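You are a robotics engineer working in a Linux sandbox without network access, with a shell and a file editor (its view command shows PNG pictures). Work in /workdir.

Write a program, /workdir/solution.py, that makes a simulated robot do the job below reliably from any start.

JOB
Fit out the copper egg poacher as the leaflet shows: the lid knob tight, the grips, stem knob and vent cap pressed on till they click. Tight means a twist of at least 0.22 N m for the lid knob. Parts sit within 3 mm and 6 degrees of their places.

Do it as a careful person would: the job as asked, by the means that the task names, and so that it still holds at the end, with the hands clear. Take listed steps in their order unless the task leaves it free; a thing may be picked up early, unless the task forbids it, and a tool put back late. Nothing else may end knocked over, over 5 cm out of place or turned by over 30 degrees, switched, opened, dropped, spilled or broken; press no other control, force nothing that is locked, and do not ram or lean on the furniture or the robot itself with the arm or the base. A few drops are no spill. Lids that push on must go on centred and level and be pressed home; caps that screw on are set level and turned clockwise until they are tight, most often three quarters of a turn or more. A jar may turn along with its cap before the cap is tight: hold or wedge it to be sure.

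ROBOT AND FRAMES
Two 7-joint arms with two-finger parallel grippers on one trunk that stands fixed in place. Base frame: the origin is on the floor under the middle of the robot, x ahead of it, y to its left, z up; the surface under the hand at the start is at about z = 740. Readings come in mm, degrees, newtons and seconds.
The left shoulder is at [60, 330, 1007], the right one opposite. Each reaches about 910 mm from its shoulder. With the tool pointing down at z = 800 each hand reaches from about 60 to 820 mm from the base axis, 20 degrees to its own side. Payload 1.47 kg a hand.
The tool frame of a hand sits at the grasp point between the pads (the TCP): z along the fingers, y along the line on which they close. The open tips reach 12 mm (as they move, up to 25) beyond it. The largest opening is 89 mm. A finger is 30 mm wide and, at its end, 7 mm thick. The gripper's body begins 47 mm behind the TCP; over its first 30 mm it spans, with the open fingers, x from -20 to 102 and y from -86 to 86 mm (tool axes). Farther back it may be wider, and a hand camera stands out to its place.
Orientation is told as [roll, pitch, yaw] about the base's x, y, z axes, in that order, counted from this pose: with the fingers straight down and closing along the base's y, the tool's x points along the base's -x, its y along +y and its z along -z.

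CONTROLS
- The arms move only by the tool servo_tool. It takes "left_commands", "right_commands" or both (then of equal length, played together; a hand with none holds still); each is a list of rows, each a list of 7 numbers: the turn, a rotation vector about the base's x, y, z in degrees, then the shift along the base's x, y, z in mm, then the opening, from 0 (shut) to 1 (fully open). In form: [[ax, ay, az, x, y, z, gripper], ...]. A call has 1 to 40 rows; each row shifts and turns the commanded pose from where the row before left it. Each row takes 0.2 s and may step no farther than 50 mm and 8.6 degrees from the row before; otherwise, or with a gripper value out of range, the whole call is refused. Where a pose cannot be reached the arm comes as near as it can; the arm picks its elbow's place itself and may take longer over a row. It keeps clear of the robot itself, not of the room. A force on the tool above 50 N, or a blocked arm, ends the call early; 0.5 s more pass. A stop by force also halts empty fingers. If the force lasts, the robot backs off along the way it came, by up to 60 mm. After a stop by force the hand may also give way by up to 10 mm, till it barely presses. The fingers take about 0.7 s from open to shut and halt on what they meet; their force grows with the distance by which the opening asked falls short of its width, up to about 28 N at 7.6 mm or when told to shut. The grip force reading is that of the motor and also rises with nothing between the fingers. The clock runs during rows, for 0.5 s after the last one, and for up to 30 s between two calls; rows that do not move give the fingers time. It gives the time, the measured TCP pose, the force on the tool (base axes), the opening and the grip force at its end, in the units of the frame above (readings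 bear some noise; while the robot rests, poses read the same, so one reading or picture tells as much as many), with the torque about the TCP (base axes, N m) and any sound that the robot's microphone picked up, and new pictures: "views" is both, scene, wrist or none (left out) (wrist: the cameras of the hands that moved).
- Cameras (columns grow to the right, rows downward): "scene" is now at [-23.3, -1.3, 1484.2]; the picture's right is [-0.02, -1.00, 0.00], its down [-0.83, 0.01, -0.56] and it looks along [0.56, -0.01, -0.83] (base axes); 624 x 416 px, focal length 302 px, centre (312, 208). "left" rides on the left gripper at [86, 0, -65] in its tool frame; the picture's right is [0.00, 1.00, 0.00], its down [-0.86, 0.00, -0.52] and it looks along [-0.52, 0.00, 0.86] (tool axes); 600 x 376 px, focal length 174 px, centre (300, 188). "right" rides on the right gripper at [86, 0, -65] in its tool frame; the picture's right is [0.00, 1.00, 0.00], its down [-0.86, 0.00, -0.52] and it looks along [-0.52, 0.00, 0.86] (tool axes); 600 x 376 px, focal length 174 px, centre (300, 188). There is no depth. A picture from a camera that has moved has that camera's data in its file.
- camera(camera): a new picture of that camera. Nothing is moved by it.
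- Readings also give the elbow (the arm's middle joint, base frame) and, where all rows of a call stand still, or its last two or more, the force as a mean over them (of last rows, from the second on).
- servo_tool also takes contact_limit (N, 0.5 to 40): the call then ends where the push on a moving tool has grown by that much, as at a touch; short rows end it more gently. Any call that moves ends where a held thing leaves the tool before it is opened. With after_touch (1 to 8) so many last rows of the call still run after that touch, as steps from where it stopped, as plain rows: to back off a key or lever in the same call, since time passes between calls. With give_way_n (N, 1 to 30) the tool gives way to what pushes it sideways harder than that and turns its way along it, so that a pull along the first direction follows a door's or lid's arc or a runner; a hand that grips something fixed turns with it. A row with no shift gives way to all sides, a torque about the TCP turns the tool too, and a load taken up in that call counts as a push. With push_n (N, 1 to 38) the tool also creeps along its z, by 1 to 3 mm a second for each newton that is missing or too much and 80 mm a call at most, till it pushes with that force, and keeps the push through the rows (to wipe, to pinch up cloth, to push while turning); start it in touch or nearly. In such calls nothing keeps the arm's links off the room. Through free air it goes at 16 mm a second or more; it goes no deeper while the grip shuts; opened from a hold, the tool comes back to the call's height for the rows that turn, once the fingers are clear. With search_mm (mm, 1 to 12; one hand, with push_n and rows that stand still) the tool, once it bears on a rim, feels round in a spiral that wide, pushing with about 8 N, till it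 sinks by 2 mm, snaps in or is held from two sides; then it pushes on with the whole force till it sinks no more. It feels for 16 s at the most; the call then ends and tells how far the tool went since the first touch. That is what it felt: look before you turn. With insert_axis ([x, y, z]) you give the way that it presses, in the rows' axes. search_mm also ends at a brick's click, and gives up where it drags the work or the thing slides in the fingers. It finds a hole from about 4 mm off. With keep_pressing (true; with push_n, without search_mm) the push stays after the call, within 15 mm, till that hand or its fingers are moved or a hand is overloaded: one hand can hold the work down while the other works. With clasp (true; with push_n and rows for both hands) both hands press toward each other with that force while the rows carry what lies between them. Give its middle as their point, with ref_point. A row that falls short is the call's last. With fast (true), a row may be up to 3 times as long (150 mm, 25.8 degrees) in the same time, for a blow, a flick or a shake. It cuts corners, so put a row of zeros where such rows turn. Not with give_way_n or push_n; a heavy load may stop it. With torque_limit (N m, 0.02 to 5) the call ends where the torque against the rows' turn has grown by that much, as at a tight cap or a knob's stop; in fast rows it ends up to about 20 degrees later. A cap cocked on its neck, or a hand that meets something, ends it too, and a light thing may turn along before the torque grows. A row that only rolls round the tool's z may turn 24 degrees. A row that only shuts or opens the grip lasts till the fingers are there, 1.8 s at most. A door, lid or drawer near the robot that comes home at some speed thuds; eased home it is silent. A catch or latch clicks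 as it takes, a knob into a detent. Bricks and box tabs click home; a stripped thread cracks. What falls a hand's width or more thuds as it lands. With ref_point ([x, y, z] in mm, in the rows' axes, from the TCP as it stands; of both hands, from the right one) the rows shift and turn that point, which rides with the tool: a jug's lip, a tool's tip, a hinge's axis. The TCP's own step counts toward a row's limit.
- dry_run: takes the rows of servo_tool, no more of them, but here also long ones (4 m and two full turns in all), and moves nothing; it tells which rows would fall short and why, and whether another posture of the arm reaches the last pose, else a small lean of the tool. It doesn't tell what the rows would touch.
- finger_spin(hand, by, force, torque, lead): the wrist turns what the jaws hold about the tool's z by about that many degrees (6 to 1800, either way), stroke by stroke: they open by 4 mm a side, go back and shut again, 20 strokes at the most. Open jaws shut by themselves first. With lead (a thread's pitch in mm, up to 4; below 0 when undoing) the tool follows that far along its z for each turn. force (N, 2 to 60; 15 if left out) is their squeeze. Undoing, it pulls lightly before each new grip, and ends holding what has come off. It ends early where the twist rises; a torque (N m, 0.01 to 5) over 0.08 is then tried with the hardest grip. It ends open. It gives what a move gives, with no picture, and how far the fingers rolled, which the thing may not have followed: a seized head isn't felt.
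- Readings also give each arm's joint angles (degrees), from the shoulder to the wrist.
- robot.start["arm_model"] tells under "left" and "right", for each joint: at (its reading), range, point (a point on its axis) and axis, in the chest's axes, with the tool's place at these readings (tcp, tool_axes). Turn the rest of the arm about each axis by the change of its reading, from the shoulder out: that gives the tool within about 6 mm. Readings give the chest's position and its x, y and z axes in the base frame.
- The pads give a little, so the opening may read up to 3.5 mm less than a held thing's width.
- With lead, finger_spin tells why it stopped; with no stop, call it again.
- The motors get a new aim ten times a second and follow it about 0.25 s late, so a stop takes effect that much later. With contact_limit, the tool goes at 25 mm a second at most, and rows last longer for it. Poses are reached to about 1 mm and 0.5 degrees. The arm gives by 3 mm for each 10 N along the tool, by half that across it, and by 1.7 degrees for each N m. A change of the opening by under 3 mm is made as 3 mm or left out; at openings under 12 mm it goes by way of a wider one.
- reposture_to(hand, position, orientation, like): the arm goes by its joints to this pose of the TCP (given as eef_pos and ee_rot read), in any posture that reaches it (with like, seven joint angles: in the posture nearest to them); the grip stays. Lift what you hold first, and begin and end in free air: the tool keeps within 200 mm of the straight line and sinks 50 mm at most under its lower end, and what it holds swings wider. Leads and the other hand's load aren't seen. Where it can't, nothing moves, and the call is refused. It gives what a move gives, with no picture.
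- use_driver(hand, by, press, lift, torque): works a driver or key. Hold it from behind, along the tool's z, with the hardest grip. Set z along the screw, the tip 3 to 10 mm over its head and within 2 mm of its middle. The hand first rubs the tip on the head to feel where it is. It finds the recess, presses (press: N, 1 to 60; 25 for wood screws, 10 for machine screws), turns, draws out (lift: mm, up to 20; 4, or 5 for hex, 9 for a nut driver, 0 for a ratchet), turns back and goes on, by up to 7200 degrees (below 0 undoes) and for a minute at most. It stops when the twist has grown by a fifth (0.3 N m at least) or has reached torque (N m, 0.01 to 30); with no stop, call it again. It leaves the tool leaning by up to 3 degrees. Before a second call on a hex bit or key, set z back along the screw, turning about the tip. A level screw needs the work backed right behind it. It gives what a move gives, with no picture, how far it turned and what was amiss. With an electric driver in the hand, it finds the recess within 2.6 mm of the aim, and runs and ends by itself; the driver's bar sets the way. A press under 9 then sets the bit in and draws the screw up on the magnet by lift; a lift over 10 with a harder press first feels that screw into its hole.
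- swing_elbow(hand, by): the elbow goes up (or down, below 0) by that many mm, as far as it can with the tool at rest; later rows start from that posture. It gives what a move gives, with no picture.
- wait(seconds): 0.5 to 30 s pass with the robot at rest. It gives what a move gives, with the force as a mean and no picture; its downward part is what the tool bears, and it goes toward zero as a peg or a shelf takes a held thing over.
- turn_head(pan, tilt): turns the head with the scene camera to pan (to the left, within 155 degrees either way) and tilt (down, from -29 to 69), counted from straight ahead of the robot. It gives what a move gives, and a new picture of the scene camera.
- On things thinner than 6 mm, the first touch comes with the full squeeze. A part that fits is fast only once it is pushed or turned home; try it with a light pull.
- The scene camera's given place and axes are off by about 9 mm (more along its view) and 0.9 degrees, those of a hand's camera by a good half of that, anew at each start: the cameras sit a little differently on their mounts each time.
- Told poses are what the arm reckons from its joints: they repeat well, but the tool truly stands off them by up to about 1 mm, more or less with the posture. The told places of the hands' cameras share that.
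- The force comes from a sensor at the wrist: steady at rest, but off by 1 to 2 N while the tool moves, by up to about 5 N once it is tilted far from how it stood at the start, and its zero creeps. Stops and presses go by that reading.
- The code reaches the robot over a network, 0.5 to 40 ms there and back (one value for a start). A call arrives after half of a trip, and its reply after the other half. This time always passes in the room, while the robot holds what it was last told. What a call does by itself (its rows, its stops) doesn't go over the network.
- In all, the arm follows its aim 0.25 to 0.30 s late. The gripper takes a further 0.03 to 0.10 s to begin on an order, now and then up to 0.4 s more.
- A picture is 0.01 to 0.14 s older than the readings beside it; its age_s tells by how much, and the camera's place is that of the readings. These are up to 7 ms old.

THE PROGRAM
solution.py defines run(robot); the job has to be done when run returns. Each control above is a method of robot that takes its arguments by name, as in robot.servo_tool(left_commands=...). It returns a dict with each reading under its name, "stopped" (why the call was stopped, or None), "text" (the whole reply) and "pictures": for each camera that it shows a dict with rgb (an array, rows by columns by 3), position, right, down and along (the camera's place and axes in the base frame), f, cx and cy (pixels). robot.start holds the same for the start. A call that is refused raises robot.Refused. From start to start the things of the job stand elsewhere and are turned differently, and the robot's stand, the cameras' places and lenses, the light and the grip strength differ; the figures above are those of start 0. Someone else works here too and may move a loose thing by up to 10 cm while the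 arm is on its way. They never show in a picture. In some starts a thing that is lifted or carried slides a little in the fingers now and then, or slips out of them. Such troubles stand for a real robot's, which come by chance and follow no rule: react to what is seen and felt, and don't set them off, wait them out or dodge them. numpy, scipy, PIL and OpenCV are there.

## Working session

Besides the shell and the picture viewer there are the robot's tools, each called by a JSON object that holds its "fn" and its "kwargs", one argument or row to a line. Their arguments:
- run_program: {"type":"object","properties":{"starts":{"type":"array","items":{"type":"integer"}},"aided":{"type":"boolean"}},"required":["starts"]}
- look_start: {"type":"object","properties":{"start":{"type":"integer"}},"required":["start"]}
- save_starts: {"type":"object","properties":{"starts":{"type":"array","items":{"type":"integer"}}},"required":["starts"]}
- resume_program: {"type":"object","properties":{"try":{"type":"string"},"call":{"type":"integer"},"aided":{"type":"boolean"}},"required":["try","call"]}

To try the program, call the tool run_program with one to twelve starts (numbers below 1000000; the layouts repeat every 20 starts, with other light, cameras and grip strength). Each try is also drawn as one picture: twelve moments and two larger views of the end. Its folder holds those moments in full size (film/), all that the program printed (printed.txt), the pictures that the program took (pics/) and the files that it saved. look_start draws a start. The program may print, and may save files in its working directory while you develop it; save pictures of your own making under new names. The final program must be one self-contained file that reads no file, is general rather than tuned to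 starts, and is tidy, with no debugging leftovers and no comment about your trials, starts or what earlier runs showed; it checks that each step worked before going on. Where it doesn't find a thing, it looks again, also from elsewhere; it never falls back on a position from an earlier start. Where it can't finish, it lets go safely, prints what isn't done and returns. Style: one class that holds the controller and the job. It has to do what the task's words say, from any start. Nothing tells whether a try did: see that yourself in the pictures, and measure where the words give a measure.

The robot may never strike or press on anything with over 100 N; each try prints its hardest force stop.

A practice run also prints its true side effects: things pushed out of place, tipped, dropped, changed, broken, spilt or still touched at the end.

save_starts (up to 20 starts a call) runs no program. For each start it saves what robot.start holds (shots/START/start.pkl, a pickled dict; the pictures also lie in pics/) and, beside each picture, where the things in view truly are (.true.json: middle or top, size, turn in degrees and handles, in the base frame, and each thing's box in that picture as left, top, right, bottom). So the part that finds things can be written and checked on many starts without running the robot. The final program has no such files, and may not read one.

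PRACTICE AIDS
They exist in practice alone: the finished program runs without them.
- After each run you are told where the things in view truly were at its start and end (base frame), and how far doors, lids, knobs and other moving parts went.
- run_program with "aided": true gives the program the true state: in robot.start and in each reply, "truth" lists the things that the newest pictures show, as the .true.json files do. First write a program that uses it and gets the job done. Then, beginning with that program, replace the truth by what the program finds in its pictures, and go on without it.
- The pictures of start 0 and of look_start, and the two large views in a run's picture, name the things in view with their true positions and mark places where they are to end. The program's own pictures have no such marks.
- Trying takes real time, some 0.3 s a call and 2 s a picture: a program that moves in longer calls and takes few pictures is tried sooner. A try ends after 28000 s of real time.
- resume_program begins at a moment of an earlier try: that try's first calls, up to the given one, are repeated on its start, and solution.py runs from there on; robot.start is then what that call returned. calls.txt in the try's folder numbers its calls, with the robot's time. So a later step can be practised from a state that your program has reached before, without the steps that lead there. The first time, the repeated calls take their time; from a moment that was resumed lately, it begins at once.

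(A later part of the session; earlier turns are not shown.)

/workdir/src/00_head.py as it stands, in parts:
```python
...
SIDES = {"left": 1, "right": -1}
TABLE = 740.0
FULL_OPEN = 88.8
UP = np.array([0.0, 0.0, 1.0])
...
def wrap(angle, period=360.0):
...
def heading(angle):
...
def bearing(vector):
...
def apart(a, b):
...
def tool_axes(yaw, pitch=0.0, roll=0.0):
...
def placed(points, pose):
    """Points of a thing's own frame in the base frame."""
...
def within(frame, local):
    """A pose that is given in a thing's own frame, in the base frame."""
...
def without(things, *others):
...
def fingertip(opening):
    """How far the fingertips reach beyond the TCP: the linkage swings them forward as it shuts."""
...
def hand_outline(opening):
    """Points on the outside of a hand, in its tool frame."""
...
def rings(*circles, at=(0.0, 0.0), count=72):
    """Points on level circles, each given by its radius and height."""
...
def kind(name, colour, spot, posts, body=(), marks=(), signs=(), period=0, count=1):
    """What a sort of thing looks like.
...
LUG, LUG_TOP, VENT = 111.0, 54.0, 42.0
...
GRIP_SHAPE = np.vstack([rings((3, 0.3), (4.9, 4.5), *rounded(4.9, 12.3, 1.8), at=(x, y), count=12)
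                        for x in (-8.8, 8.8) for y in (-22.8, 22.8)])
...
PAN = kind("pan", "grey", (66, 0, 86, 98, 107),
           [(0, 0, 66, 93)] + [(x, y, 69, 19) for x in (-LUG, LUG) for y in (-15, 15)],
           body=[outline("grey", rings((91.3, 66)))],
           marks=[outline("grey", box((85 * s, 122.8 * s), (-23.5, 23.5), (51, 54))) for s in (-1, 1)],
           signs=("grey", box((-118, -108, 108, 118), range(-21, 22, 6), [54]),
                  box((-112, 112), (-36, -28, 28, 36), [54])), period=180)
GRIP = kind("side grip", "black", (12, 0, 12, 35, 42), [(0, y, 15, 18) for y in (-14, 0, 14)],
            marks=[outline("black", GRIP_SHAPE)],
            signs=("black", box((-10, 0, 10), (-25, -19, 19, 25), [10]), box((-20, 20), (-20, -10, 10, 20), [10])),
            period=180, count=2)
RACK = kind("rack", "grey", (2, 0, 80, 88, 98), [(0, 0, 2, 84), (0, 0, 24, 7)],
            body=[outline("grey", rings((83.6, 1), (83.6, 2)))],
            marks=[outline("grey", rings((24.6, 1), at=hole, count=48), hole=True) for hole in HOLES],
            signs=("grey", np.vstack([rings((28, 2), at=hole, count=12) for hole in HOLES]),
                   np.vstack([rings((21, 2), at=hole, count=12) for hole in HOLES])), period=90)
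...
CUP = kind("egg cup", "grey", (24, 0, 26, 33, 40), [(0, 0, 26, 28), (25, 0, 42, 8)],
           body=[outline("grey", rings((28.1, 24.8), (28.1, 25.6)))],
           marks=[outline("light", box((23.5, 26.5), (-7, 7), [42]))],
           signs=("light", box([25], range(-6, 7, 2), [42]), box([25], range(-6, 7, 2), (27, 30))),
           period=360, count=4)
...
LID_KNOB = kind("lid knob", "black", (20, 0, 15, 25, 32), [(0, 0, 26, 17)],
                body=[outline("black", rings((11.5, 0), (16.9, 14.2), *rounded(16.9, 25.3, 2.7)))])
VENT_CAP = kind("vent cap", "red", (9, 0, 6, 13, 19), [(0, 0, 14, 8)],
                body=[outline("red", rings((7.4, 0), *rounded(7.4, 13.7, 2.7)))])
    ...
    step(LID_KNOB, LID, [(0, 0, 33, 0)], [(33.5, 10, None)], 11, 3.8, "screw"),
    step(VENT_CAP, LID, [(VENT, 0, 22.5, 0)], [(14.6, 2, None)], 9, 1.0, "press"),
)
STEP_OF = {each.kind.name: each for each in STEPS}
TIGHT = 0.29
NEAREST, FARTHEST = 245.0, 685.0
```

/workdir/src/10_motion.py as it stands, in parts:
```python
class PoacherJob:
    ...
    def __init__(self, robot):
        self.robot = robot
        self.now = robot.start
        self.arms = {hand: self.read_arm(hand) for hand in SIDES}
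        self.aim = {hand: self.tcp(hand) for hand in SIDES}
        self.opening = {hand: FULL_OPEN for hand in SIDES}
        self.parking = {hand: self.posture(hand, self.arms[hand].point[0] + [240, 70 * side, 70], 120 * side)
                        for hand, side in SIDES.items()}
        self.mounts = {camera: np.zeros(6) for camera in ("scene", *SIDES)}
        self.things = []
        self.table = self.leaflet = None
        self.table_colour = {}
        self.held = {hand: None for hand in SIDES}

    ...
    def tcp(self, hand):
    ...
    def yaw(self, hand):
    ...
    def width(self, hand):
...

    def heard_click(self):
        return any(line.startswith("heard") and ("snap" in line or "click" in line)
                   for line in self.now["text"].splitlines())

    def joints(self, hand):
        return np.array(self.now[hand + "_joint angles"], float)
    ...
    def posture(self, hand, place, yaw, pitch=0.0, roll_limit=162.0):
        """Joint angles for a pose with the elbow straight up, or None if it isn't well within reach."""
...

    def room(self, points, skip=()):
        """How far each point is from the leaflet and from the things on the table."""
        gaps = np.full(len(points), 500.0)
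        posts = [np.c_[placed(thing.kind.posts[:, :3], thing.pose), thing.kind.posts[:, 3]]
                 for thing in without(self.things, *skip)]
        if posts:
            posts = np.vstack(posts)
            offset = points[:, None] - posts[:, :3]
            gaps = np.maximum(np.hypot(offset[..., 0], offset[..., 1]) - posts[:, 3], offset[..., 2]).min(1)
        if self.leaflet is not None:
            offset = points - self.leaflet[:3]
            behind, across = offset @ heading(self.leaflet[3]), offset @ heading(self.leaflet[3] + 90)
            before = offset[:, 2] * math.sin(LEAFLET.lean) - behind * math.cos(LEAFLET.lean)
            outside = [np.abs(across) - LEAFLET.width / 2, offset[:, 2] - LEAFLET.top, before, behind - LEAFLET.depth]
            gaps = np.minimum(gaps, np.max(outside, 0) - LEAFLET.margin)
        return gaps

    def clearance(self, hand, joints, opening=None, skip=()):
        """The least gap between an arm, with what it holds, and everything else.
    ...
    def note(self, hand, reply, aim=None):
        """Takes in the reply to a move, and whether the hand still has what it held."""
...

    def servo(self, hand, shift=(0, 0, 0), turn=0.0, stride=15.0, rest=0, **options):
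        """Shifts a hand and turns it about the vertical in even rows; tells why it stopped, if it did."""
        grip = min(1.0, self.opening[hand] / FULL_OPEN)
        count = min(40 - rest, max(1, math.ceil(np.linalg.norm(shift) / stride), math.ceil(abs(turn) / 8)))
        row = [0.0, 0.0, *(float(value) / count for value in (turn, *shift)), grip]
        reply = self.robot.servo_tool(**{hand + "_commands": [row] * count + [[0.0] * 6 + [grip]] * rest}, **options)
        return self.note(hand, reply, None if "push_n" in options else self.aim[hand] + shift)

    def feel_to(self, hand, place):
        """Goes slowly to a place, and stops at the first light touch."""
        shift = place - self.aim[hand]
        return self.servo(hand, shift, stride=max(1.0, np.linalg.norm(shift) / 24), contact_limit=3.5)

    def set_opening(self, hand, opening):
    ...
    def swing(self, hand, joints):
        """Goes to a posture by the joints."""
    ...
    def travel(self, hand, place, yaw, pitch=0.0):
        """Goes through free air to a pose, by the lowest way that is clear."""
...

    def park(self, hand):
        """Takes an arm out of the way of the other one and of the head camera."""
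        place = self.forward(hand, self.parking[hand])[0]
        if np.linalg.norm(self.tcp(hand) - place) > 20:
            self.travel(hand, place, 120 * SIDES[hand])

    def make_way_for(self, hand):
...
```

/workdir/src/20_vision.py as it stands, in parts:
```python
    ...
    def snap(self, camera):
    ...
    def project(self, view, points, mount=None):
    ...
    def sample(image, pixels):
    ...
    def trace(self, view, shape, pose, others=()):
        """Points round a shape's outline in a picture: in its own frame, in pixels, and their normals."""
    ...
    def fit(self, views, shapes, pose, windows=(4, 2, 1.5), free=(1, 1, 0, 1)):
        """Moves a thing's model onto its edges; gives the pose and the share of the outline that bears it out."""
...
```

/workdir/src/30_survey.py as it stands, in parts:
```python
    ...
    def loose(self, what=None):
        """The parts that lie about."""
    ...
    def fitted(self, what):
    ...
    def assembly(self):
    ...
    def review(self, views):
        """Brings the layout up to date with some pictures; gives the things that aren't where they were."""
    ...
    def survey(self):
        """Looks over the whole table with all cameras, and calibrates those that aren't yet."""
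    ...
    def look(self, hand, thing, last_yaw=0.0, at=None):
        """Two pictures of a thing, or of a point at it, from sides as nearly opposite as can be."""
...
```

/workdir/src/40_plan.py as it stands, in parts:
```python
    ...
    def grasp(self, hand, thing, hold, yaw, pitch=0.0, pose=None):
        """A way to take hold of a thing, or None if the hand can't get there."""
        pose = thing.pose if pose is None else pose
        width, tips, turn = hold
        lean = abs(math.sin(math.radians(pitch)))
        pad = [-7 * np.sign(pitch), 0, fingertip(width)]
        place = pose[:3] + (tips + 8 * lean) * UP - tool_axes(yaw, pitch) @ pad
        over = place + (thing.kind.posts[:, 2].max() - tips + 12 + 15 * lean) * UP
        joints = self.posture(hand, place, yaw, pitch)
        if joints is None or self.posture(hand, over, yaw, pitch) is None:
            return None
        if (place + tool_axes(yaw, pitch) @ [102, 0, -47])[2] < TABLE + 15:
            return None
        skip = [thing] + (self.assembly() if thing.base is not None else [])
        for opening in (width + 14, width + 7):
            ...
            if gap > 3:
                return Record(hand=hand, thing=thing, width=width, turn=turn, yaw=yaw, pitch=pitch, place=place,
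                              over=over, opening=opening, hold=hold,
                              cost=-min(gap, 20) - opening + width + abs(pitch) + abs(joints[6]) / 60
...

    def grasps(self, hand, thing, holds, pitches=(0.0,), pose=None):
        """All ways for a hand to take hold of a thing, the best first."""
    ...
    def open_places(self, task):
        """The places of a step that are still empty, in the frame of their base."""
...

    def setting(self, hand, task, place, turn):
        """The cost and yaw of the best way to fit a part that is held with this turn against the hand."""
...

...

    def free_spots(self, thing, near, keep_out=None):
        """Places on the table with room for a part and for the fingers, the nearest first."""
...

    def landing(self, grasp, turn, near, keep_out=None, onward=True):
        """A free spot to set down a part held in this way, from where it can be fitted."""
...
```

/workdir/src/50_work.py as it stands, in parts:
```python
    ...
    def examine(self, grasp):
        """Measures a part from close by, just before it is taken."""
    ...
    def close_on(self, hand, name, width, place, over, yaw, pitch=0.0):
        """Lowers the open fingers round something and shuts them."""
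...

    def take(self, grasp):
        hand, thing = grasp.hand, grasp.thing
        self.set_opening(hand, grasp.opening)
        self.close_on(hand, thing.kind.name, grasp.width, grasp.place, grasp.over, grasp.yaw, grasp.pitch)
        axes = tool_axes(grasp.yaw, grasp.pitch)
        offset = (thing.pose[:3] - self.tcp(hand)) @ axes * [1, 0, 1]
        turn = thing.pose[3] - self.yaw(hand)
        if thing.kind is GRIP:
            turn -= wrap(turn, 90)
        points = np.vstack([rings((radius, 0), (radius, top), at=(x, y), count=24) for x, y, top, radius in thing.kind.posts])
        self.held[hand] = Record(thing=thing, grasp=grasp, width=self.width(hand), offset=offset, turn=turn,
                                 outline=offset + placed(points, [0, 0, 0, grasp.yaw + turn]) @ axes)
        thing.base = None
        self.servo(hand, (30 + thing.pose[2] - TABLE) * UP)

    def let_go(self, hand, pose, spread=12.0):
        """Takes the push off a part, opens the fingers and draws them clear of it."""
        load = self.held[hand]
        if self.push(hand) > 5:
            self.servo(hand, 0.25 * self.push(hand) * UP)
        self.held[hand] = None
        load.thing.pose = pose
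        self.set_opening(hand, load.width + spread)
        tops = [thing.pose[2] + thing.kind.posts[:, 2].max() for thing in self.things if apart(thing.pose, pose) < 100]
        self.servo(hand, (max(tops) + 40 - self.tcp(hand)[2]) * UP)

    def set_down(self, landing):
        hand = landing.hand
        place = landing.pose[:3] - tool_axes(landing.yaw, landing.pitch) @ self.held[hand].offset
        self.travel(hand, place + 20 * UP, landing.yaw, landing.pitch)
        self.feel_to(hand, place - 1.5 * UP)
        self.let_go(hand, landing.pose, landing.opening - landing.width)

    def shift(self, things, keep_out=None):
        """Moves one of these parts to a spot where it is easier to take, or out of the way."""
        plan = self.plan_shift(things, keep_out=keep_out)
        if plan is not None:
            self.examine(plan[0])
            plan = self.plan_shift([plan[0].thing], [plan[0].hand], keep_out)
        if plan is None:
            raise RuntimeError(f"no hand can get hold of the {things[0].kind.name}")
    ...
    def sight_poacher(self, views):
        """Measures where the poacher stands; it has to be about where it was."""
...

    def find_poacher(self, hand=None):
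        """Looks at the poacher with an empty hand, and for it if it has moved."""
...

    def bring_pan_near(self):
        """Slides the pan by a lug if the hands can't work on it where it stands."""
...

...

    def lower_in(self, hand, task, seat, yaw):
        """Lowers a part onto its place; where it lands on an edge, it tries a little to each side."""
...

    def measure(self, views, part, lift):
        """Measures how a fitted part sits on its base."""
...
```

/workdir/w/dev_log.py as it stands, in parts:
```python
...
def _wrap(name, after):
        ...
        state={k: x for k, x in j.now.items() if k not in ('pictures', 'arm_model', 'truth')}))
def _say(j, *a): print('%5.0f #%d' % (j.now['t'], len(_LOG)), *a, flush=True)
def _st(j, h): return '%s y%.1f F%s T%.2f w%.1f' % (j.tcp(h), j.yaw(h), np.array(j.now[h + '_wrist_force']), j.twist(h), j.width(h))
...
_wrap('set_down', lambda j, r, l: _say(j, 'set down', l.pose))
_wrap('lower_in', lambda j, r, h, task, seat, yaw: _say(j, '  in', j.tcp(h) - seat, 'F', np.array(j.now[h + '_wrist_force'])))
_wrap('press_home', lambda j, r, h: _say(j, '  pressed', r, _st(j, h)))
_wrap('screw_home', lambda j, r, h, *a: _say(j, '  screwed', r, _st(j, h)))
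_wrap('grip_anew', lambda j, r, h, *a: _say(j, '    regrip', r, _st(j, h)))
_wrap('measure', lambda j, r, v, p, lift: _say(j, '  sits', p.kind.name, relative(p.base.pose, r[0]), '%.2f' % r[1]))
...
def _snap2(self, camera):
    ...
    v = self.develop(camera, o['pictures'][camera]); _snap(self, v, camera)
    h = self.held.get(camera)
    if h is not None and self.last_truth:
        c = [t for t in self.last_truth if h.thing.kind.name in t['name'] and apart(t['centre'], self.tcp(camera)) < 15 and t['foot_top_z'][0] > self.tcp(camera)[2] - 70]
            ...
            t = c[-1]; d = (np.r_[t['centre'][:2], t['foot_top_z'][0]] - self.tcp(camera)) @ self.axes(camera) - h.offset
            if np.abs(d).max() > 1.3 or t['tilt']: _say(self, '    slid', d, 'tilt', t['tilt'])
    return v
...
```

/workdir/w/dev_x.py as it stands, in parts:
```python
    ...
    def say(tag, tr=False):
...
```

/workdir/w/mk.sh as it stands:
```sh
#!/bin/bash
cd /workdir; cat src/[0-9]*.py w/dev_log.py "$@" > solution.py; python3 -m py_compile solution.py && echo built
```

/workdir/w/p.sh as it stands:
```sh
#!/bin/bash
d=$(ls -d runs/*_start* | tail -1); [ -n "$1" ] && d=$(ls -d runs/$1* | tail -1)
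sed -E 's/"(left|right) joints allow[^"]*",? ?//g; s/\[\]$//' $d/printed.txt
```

```bash
cd /workdir; mkdir -p old; cp -r src old/src_v1; python3 - <<'E'
import re
def sub(fn, a, b, n=1):
    s = open(fn).read(); assert s.count(a) >= 1, (fn, a); open(fn, 'w').write(s.replace(a, b) if n == 0 else s.replace(a, b, n))
def cut(fn, a, b, new):
    s = open(fn).read(); i = s.index(a); k = s.index(b, i) if b else len(s); open(fn, 'w').write(s[:i] + new + s[k:])
open('w/ed.py','w').write('''def sub(fn, a, b, n=1):
    fn = 'src/' + fn; s = open(fn).read(); assert s.count(a) >= 1, (fn, a); open(fn, 'w').write(s.replace(a, b) if n == 0 else s.replace(a, b, n))
def cut(fn, a, b, new):
    fn = 'src/' + fn; s = open(fn).read(); i = s.index(a); k = s.index(b, i + 1) if b else len(s); open(fn, 'w').write(s[:i] + new + s[k:])
H, M, V, S, P, W = '00_head.py', '10_motion.py', '20_vision.py', '30_survey.py', '40_plan.py', '50_work.py'
''')
exec(open('w/ed.py').read())
sub(H, '[(VENT, 0, 22.5, 0)], [(14.6, 2, None)], 9, 1.0, "press")', '[(VENT, 0, 24.3, 0)], [(14.6, 2, None)], 8, 1.2, "press")')
sub(H, 'TIGHT = 0.29', 'TIGHT, PITCH = 0.27, 1.1')
# motion
sub(M, '''    def heard_click(self):
        return any(line.startswith("heard") and ("snap" in line or "click" in line)
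                   for line in self.now["text"].splitlines())

''', '')
cut(M, '    def room(self', '        if self.leaflet is not None:', '''    def posts(self, skip=()):
        """Upright cylinders (x, y, top, radius) that cover the things on the table."""
        return np.vstack([[0, 0, 0, 0]] + [np.c_[placed(thing.kind.posts[:, :3], thing.pose), thing.kind.posts[:, 3]]
                                           for thing in without(self.things, *skip)])

    def room(self, points, skip=()):
        """How far each point is from the leaflet and from the things on the table."""
        posts = self.posts(skip)
        offset = points[:, None] - posts[:, :3]
        gaps = np.maximum(np.hypot(offset[..., 0], offset[..., 1]) - posts[:, 3], offset[..., 2]).min(1)
''')
cut(M, '        load = self.held[hand]\n        if load is not None and self.width', '    def servo(', '''        load = self.held[hand]
        if load is not None:
            load.clicked |= any(line.startswith("heard") and ("snap" in line or "click" in line)
                                for line in reply["text"].splitlines())
            if self.width(hand) < load.width - 4 or "left the tool" in (reply["stopped"] or ""):
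                self.lose(hand)
        return reply["stopped"]

    def lose(self, hand):
        part = self.held[hand].thing
        self.held[hand] = None
        self.things = without(self.things, part)
        self.fallen = Record(kind=part.kind, hand=hand, near=self.tcp(hand))
        raise RuntimeError(f"the {part.kind.name} slipped out of the {hand} hand")

    def play(self, hand, moves, **options):
        """Plays rows of a shift and a turn about the vertical; tells why the hand stopped, if it did."""
        grip = min(1.0, self.opening[hand] / FULL_OPEN)
        rows = [[0.0, 0.0, turn, x, y, z, grip] for x, y, z, turn in moves.tolist()]
        reply = self.robot.servo_tool(**{hand + "_commands": rows}, **options)
        return self.note(hand, reply, None if "push_n" in options else self.aim[hand] + moves[:, :3].sum(0))

''')
cut(M, '    def servo(', '    def feel_to', '''    def servo(self, hand, shift=(0, 0, 0), turn=0.0, stride=15.0, pace=8.0, rest=0, **options):
        """Shifts and turns a hand in even rows, which some rows at rest may follow."""
        count = min(40 - rest, max(1, math.ceil(np.linalg.norm(shift) / stride), math.ceil(abs(turn) / pace)))
        return self.play(hand, np.array([np.r_[shift, turn] / count] * count + [np.zeros(4)] * rest), **options)

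''')
sub(M, '''    def park(self, hand):''', '''    def skim(self, hand, path, pitch):
        """The lowest heights at which a hand and its load pass safely over everything along a path."""
        load = self.held[hand]
        shape = np.vstack([np.pad(hand_outline(load.width), ((0, 0), (0, 1))), load.discs])
        posts, heights = self.posts([load.thing]), []
        for pose in path:
            points = shape[:, :3] @ tool_axes(pose[3], pitch).T
            gaps = np.linalg.norm(points[:, None, :2] + pose[:2] - posts[:, :2], axis=2) - shape[:, 3:] - posts[:, 3]
            tops = np.where(gaps < 20, posts[:, 2], TABLE).max(1)
            heights.append((tops - points[:, 2]).max() + 12)
        heights[-1] = max(heights[-1], path[-1, 2])
        along = np.r_[0, np.cumsum(np.linalg.norm(np.diff(path, axis=0) * [1, 1, 0, 1], axis=1))]
        return (np.array(heights) - np.maximum(np.abs(along - along[:, None]) - 15, 0)).max(1)

    def carry(self, hand, place, yaw, pitch=0.0):
        """Takes a part to a place in one sweep, and keeps it low on the way."""
        start, shoulder = np.r_[self.aim[hand], self.yaw(hand)], self.arms[hand].point[0]
        goal = self.posture(hand, place, yaw, pitch, roll_limit=172)
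        if goal is None:
            raise RuntimeError(f"the {hand} hand can't reach {np.round(place)}")
        azimuth, shares = bearing(start[:3] - shoulder), np.linspace(0, 1, 31)
        sweep = wrap(bearing(place - shoulder) - azimuth)
        turn = sweep + SIDES[hand] * (goal[6] - self.joints(hand)[6])
        end = np.r_[place, start[3] + turn + wrap(yaw - start[3] - turn)]
        radii = np.linspace(apart(start, shoulder), apart(end, shoulder), len(shares))
        ways = []
        for bend in (0, 50, -50, 100, 170):
            path = np.linspace(start, end, len(shares))
            bent = np.clip(radii - bend * np.sin(math.pi * shares), min(NEAREST, radii.min()), max(FARTHEST, radii.max()))
            path[:, :2] = [(shoulder + radius * heading(azimuth + share * sweep))[:2] for radius, share in zip(bent, shares)]
            path[:, 2] = self.skim(hand, path, pitch)
            rows = np.maximum(np.linalg.norm(np.diff(path[:, :3], axis=0), axis=1) / 40, np.abs(np.diff(path[:, 3])) / 8)
            ways.append((rows @ (path[1:, 2] - start[2] + 20), path, np.r_[0, np.cumsum(rows + 1e-6)]))
        for _, path, clock in sorted(ways, key=lambda way: way[0]):
            postures = [self.posture(hand, pose[:3], pose[3], pitch, roll_limit=173) for pose in path]
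            if all(joints is not None and self.clearance(hand, joints) > 6 for joints in postures[1:-1]):
                ticks = np.linspace(0, clock[-1], math.ceil(clock[-1]) + 1)
                rise, fall = (np.linspace(a, b, math.ceil(abs(a[2] - b[2]) / 40) + 1)
                              for a, b in ((start, path[0]), (path[-1], end)))
                moves = np.diff([*rise, *np.transpose([np.interp(ticks, clock, part) for part in path.T]), *fall], axis=0)
                for first in range(0, len(moves), 40):
                    if self.play(hand, moves[first:first + 40]):
                        raise RuntimeError(f"the {hand} arm was stopped: {self.now['stopped']}")
                return
        self.servo(hand, 30 * UP)
        self.travel(hand, place, yaw, pitch)

    def park(self, hand):''')
sub(M, '        self.table_colour = {}', '        self.table_colour = {}') if 0 else None
E
grep -n "table_colour = {}" src/*.py; head -5 src/10_motion.py
```

```text
src/10_motion.py:15:        self.table_colour = {}
class PoacherJob:
    """The controller of the robot and the job."""

    def __init__(self, robot):
        self.robot = robot
```

```bash
cd /workdir; python3 - <<'E'
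exec(open('w/ed.py').read())
sub(M, '        self.table = self.leaflet = None', '        self.table = self.leaflet = self.fallen = None')
sub(P, 'over=over, opening=opening, hold=hold,', 'over=over, opening=opening, hold=hold, roll=joints[6],')
cut(P, '    def setting(', '    def free_spots', '''    def settings(self, hand, task, place, turn):
        """The ways to fit a part that is held with this turn against the hand."""
        base = self.fitted(task.base)[0]
        goal, (width, tips, _) = within(base.pose, place), task.holds[0]
        seat = goal[:3] + (tips + fingertip(width)) * UP
        skip = [thing for thing in self.assembly() if task.kind is not VENT_CAP or thing.kind is not LID_KNOB]
        options = []
        for yaw in goal[3] - turn + np.arange(0, 360, task.kind.period or 30):
            joints = self.posture(hand, seat, yaw)
            if joints is not None and self.posture(hand, seat + (task.entry + 14) * UP, yaw) is not None:
                gap = self.clearance(hand, joints, width + 8, skip)
                if gap > 3:
                    options.append(Record(place=place, yaw=yaw, roll=joints[6],
                                          cost=abs(joints[6]) / 60 - min(gap, 20)
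                                          + apart(seat, self.arms[hand].point[0]) / 50))
        return options

    def plan(self, task, things, hands=SIDES, pose=None):
        """The best way to take one of these parts straight to a place, or None."""
        plans, known = [], {}
        for thing in things:
            for hand in hands:
                for grasp in self.grasps(hand, thing, task.holds[:1], pose=pose):
                    turn = ((thing.pose if pose is None else pose)[3] - grasp.yaw) * (task.kind.period > 0)
                    if (hand, turn) not in known:
                        known[hand, turn] = [option for place in self.open_places(task)
                                             for option in self.settings(hand, task, place, turn)]
                    plans += [Record(grasp=grasp, place=option.place, yaw=option.yaw,
                                     cost=grasp.cost + option.cost + abs(option.roll - grasp.roll) / 12)
                              for option in known[hand, turn]]
        return min(plans, key=lambda plan: plan.cost, default=None)

''')
cut(W, '    def take(', '    def let_go', '''    def take(self, grasp):
        """Grips a part, and notes how it sits in the fingers."""
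        hand, thing = grasp.hand, grasp.thing
        self.set_opening(hand, grasp.opening)
        self.close_on(hand, thing.kind.name, grasp.width, grasp.place, grasp.over, grasp.yaw, grasp.pitch)
        axes = tool_axes(grasp.yaw, grasp.pitch)
        offset = (thing.pose[:3] - self.tcp(hand)) @ axes * [1, 0, 1]
        turn = thing.pose[3] - self.yaw(hand)
        if thing.kind is GRIP:
            turn -= wrap(turn, 90)
        posts, frame = thing.kind.posts, [0, 0, 0, grasp.yaw + turn]
        hull = np.vstack([rings((radius, 0), (radius, top), at=(x, y), count=24) for x, y, top, radius in posts])
        load = Record(thing=thing, grasp=grasp, width=self.width(hand), offset=offset, turn=turn, clicked=False,
                      outline=offset + placed(hull, frame) @ axes,
                      discs=np.c_[offset + placed(posts[:, :3] * [1, 1, 0], frame) @ axes, posts[:, 3]])
        self.held[hand], thing.base = load, None
        load.edges = self.edges_of_load(hand, self.snap(hand))

    def edges_of_load(self, hand, view):
        """How strong an edge a picture shows at each point of a held part's outline, were it higher or lower."""
        load, what = self.held[hand], self.held[hand].thing.kind
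        pose = np.r_[self.tcp(hand) + self.axes(hand) @ load.offset, self.yaw(hand) + load.turn]
        if not hasattr(load, "traced"):
            bare, shapes = Record(**{**vars(view), "open": view.fingers}), what.body + what.marks
            load.traced = [np.vstack(part) for part in zip(*(self.trace(bare, shape, pose, shapes) for shape in shapes))]
        points, _, normals = load.traced
        pixels = self.project(view, placed(points, pose) - SLIDES[:, None, None] * UP)
        logs = np.log(cv2.GaussianBlur(view.rgb, (0, 0), 0.7) + 12)
        steps = [self.sample(logs[..., c], pixels + 0.7 * normals) - self.sample(logs[..., c], pixels - 0.7 * normals)
                 for c in range(3)]
        return np.sqrt(np.linalg.norm(steps, axis=0))

    def slide_of_load(self, hand, view):
        """How far a part has slid down the fingers since it was gripped, and how well that is borne out."""
        then, now = self.held[hand].edges, self.edges_of_load(hand, view)
        near = np.flatnonzero(np.abs(SLIDES) <= 4)
        pattern = (then[near] - then[near].mean(0)).ravel()
        likeness = []
        for first in range(len(SLIDES) - len(near) + 1):
            seen = now[first:first + len(near)]
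            seen = (seen - seen.mean(0)).ravel()
            likeness.append(pattern @ seen / (np.linalg.norm(pattern) * np.linalg.norm(seen) + 1e-9))
        return SLIDES[np.argmax(likeness)] + 4, max(likeness)

''')
sub(H, 'NEAREST, FARTHEST', 'SLIDES = np.arange(-10.0, 14.1, 0.25)\nNEAREST, FARTHEST')
sub(W, '''        self.travel(hand, place + 20 * UP, landing.yaw, landing.pitch)''', '''        self.carry(hand, place + 12 * UP, landing.yaw, landing.pitch)''')
cut(W, '    def find_poacher(', '    def bring_pan_near', '''    def find_poacher(self, hand=None, yaw=None, at=None):
        """Looks at the poacher with an empty hand, and for it if it has moved; gives the pictures."""
        hand = hand or min(SIDES, key=lambda hand: apart(self.anchor().pose, self.arms[hand].point[0]))
        self.make_way_for(hand)
        for wider in (False, True, False):
            views = self.look(hand, self.anchor(), self.fitted(PAN)[0].pose[3] + 90 if yaw is None else yaw, at)
            if without([self.anchor()], *self.review(views)):
                self.sight_poacher(views)
                return views
            yaw = at = None
            if wider:
                self.survey()
        raise RuntimeError("the poacher isn't where it was")

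''')
cut(W, '    def lower_in(', '    def measure(', '''    def lower_in(self, hand, task, plan):
        """Brings a part to its place and lowers it in; where it lands on an edge, it tries a little to each side."""
        load, base = self.held[hand], self.fitted(task.base)[0]
        nudges = [(0, 0)] + [(radius, angle) for radius in (0.9, 1.8) for angle in (0, 180, 90, 270, 45, 225, 135, 315)]
        for radius, angle in nudges[:13]:
            goal = within(base.pose, plan.place)
            yaw = plan.yaw + (wrap(goal[3] - load.turn - plan.yaw, task.kind.period) if task.kind.period else 0)
            seat = goal[:3] - tool_axes(yaw) @ load.offset + radius * heading(yaw + angle)
            (self.travel if radius else self.carry)(hand, seat + (task.entry + 10) * UP, yaw)
            view, anchor = self.snap(hand), self.anchor()
            slide, likeness = self.slide_of_load(hand, view)
            if likeness < 0.2 or abs(slide) > 3.5:
                raise RuntimeError(f"the {task.kind.name} has slid in the fingers")
            pose, score = self.fit([view], anchor.shapes, anchor.pose, (5, 2, 1.5))
            if score < 0.2 or apart(pose, anchor.pose) > 2.5:
                raise RuntimeError("the poacher isn't where it was")
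            seat[2] += slide
            self.feel_to(hand, seat + (task.rest - 2.5) * UP)
            if self.tcp(hand)[2] < seat[2] + task.rest + 2.5:
                return seat
            self.servo(hand, (seat[2] + task.entry + 16 - self.tcp(hand)[2]) * UP)
        raise RuntimeError(f"the {task.kind.name} doesn't go in")

    def press_home(self, hand):
        """Pushes harder and harder until a click is heard."""
        for force in range(11, 30, 3):
            self.servo(hand, rest=3, push_n=force)
            if self.held[hand].clicked:
                return
        raise RuntimeError(f"the {self.held[hand].thing.kind.name} doesn't click")

    def grip_anew(self, hand, place):
        """Takes the push off the knob, opens the fingers, turns the hand back and shuts them again."""
        load = self.held[hand]
        self.held[hand] = None
        self.opening[hand] = load.width + 12
        self.servo(hand, 0.3 * max(self.push(hand), 0) * UP, rest=2)
        self.swing(hand, self.posture(hand, place, bearing(place - self.arms[hand].point[0]) - 25))
        self.set_opening(hand, 0.0)
        self.held[hand] = load

    def screw_home(self, hand, seat):
        """Turns the knob down its thread stroke by stroke, and tightens it while a push holds the lid still."""
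        place, push = np.r_[seat[:2], self.tcp(hand)[2]], 12
        for _ in range(12):
            roll = self.joints(hand)[6]
            stopped = self.servo(hand, turn=-min(310, 160 + SIDES[hand] * roll), push_n=5, torque_limit=0.12)
            place[2] = max(seat[2], place[2] - PITCH * abs(self.joints(hand)[6] - roll) / 360)
            self.grip_anew(hand, place)
            if stopped:
                self.servo(hand, rest=3, push_n=push)
                if self.servo(hand, turn=-30, pace=1.2, push_n=push, torque_limit=TIGHT):
                    return
                push = min(push + 2, 18)
                self.grip_anew(hand, place)
        print("not tight")

    def fit_part(self, task):
        """Takes one part of a step to its place and fixes it there."""
        if not self.loose(task.kind):
            self.survey()
            if not self.loose(task.kind):
                raise RuntimeError(f"no {task.kind.name} is to be seen")
        self.bring_pan_near()
        if self.plan(task, self.loose(task.kind)) is None:
            self.shift(self.loose(task.kind))
        plan, base = self.plan(task, self.loose(task.kind)), self.fitted(task.base)[0]
        if plan is not None:
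            views = self.find_poacher(plan.grasp.hand, plan.yaw, within(base.pose, plan.place))
            if base.kind is RACK:
                self.measure(views, base, lift=False)
            self.examine(plan.grasp)
            plan = self.plan(task, [plan.grasp.thing], [plan.grasp.hand])
        if plan is None:
            raise RuntimeError(f"the {task.kind.name} is hard to get at")
        hand, part = plan.grasp.hand, plan.grasp.thing
        self.take(plan.grasp)
        seat = self.lower_in(hand, task, plan)
        if task.fixing == "press":
            self.press_home(hand)
        elif task.fixing == "screw":
            self.screw_home(hand, seat)
        part.base, part.local, part.shapes = base, plan.place, task.seated
        goal = within(base.pose, plan.place)
        self.let_go(hand, goal, spread=6 if task.kind is CUP else 12)
        if task.kind is GRIP:
            base.shapes = PAN.body + [outline("black", placed(GRIP_SHAPE, grip.local)) for grip in self.fitted(GRIP)] + [
                mark for mark in PAN.marks if all(mark.points[0, 0] * grip.local[0] < 0 for grip in self.fitted(GRIP))]
        views = self.look(hand, self.anchor(), plan.yaw, at=goal)
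        self.sight_poacher(views)
        self.measure(views, part, lift=True)

''')
s=open('w/dev_log.py').read()
s=s.replace("""_wrap('lower_in', lambda j, r, h, task, seat, yaw: _say(j, '  in', j.tcp(h) - seat, 'F', np.array(j.now[h + '_wrist_force'])))""",
"""_wrap('lower_in', lambda j, r, h, task, plan: _say(j, '  in', j.tcp(h) - r, 'F', np.array(j.now[h + '_wrist_force']), 'j3 %.0f' % j.joints(h)[2]))
_wrap('slide_of_load', lambda j, r, h, v: _say(j, '    slide %.1f %.2f' % r, 'err', j.tcp(h) - j.aim[h], 'true', j.true_slide))""")
s=s.replace("if np.abs(d).max() > 1.3 or t['tilt']: _say(self, '    slid', d, 'tilt', t['tilt'])","self.true_slide = round(d[2], 1)")
s=s.replace("    h = self.held.get(camera)\n    if h is not None and self.last_truth","    h = self.held.get(camera); self.true_slide = None\n    if h is not None and self.last_truth")
s=s.replace("'  pressed', r, _st","'  pressed', _st").replace("'  screwed', r, _st","'  screwed', _st").replace("'    regrip', r, _st","'    regrip', _st")
s=s.replace("def _say(j, *a): print('%5.0f #%d' % (j.now['t'], len(_LOG)), *a, flush=True)","""_OUT = open('say.txt', 'w')
def _say(j, *a): print('%5.0f #%d' % (j.now['t'], len(_LOG)), *a, flush=True, file=_OUT)
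_print = print
def print(*a, file=None, flush=True):
    _print(*a, file=_OUT, flush=True)
    if file is None: _print(*[str(x)[:300] for x in a])""")
open('w/dev_log.py','w').write(s)
open('w/p.sh','w').write('''#!/bin/bash
d=$(ls -d runs/*_start* | tail -1); [ -n "$1" ] && d=$(ls -d runs/$1* | tail -1)
sed -E 's/; the commanded pose[^[]*//; s/\\[\\]$//; s/ +/ /g' $d/say.txt | cut -c1-${2:-170}
''')
E
w/mk.sh
```

```text
built
```

{"fn": "run_program", "kwargs": {
  "starts": [16],
  "aided": true
}}

```text
start 16: the program ran to its end; ended at 635 s after 312 calls; force stops 0; side effects: none; picture: runs/032_start16/film.png
truly, at the start (base frame, mm): copper pan middle [440.0, 103.0, 773.0], turned 177.0 degrees; cup rack middle [597.0, 336.0, 752.0], turned -61.0 degrees; egg cup middle [362.0, 376.0, 761.0], turned -65.0 degrees; egg cup middle [256.0, 484.0, 761.0], turned -141.0 degrees; egg cup middle [426.0, 628.0, 761.0], turned 0.0 degrees; egg cup middle [418.0, 267.0, 761.0], turned 19.0 degrees; copper lid middle [473.0, -199.0, 762.0], turned 34.0 degrees; brass knob collar middle [255.0, 42.0, 744.0], turned -119.0 degrees; side grip middle [270.0, 179.0, 747.0], turned -26.0 degrees; side grip middle [255.0, -45.0, 747.0], turned 35.0 degrees; stem knob middle [526.0, 520.0, 747.0], turned 81.0 degrees; lid knob middle [223.0, -273.0, 753.0], turned -54.0 degrees; vent cap middle [280.0, -184.0, 747.0], turned -17.0 degrees; leaflet middle [744.0, -24.0, 873.0], turned -91.0 degrees
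truly, at the end (base frame, mm): copper pan middle [440.0, 100.0, 773.0], turned 176.0 degrees; copper lid middle [440.0, 100.0, 822.0], turned 176.0 degrees; brass knob collar middle [440.0, 100.0, 828.0], turned -92.0 degrees; side grip middle [552.0, 93.0, 802.0], turned -4.0 degrees; side grip middle [328.0, 107.0, 802.0], turned -2.0 degrees; lid knob middle [223.0, -273.0, 753.0], turned -54.0 degrees; vent cap middle [280.0, -184.0, 747.0], turned -17.0 degrees; leaflet middle [744.0, -24.0, 873.0], turned -91.0 degrees
setback: the left hand can't get a look at the lid knob
setback: the left hand can't get a look at the lid knob
setback: the left hand can't get a look at the lid knob
setback: the left hand can't get a look at the lid knob
setback: the left hand can't get a look at the lid knob
Traceback (most recent call last):
  File "solution.py", line 1335, in fit_part
    self.examine(plan.grasp)
    ~~~~~~~~~~~~^^^^^^^^^^^^
  File "solution.py", line 1113, in examine
    views = self.look(hand, thing, grasp.yaw)
  File "solution.py", line 936, in look
    raise RuntimeError(f"the {ha
cpu 58
```

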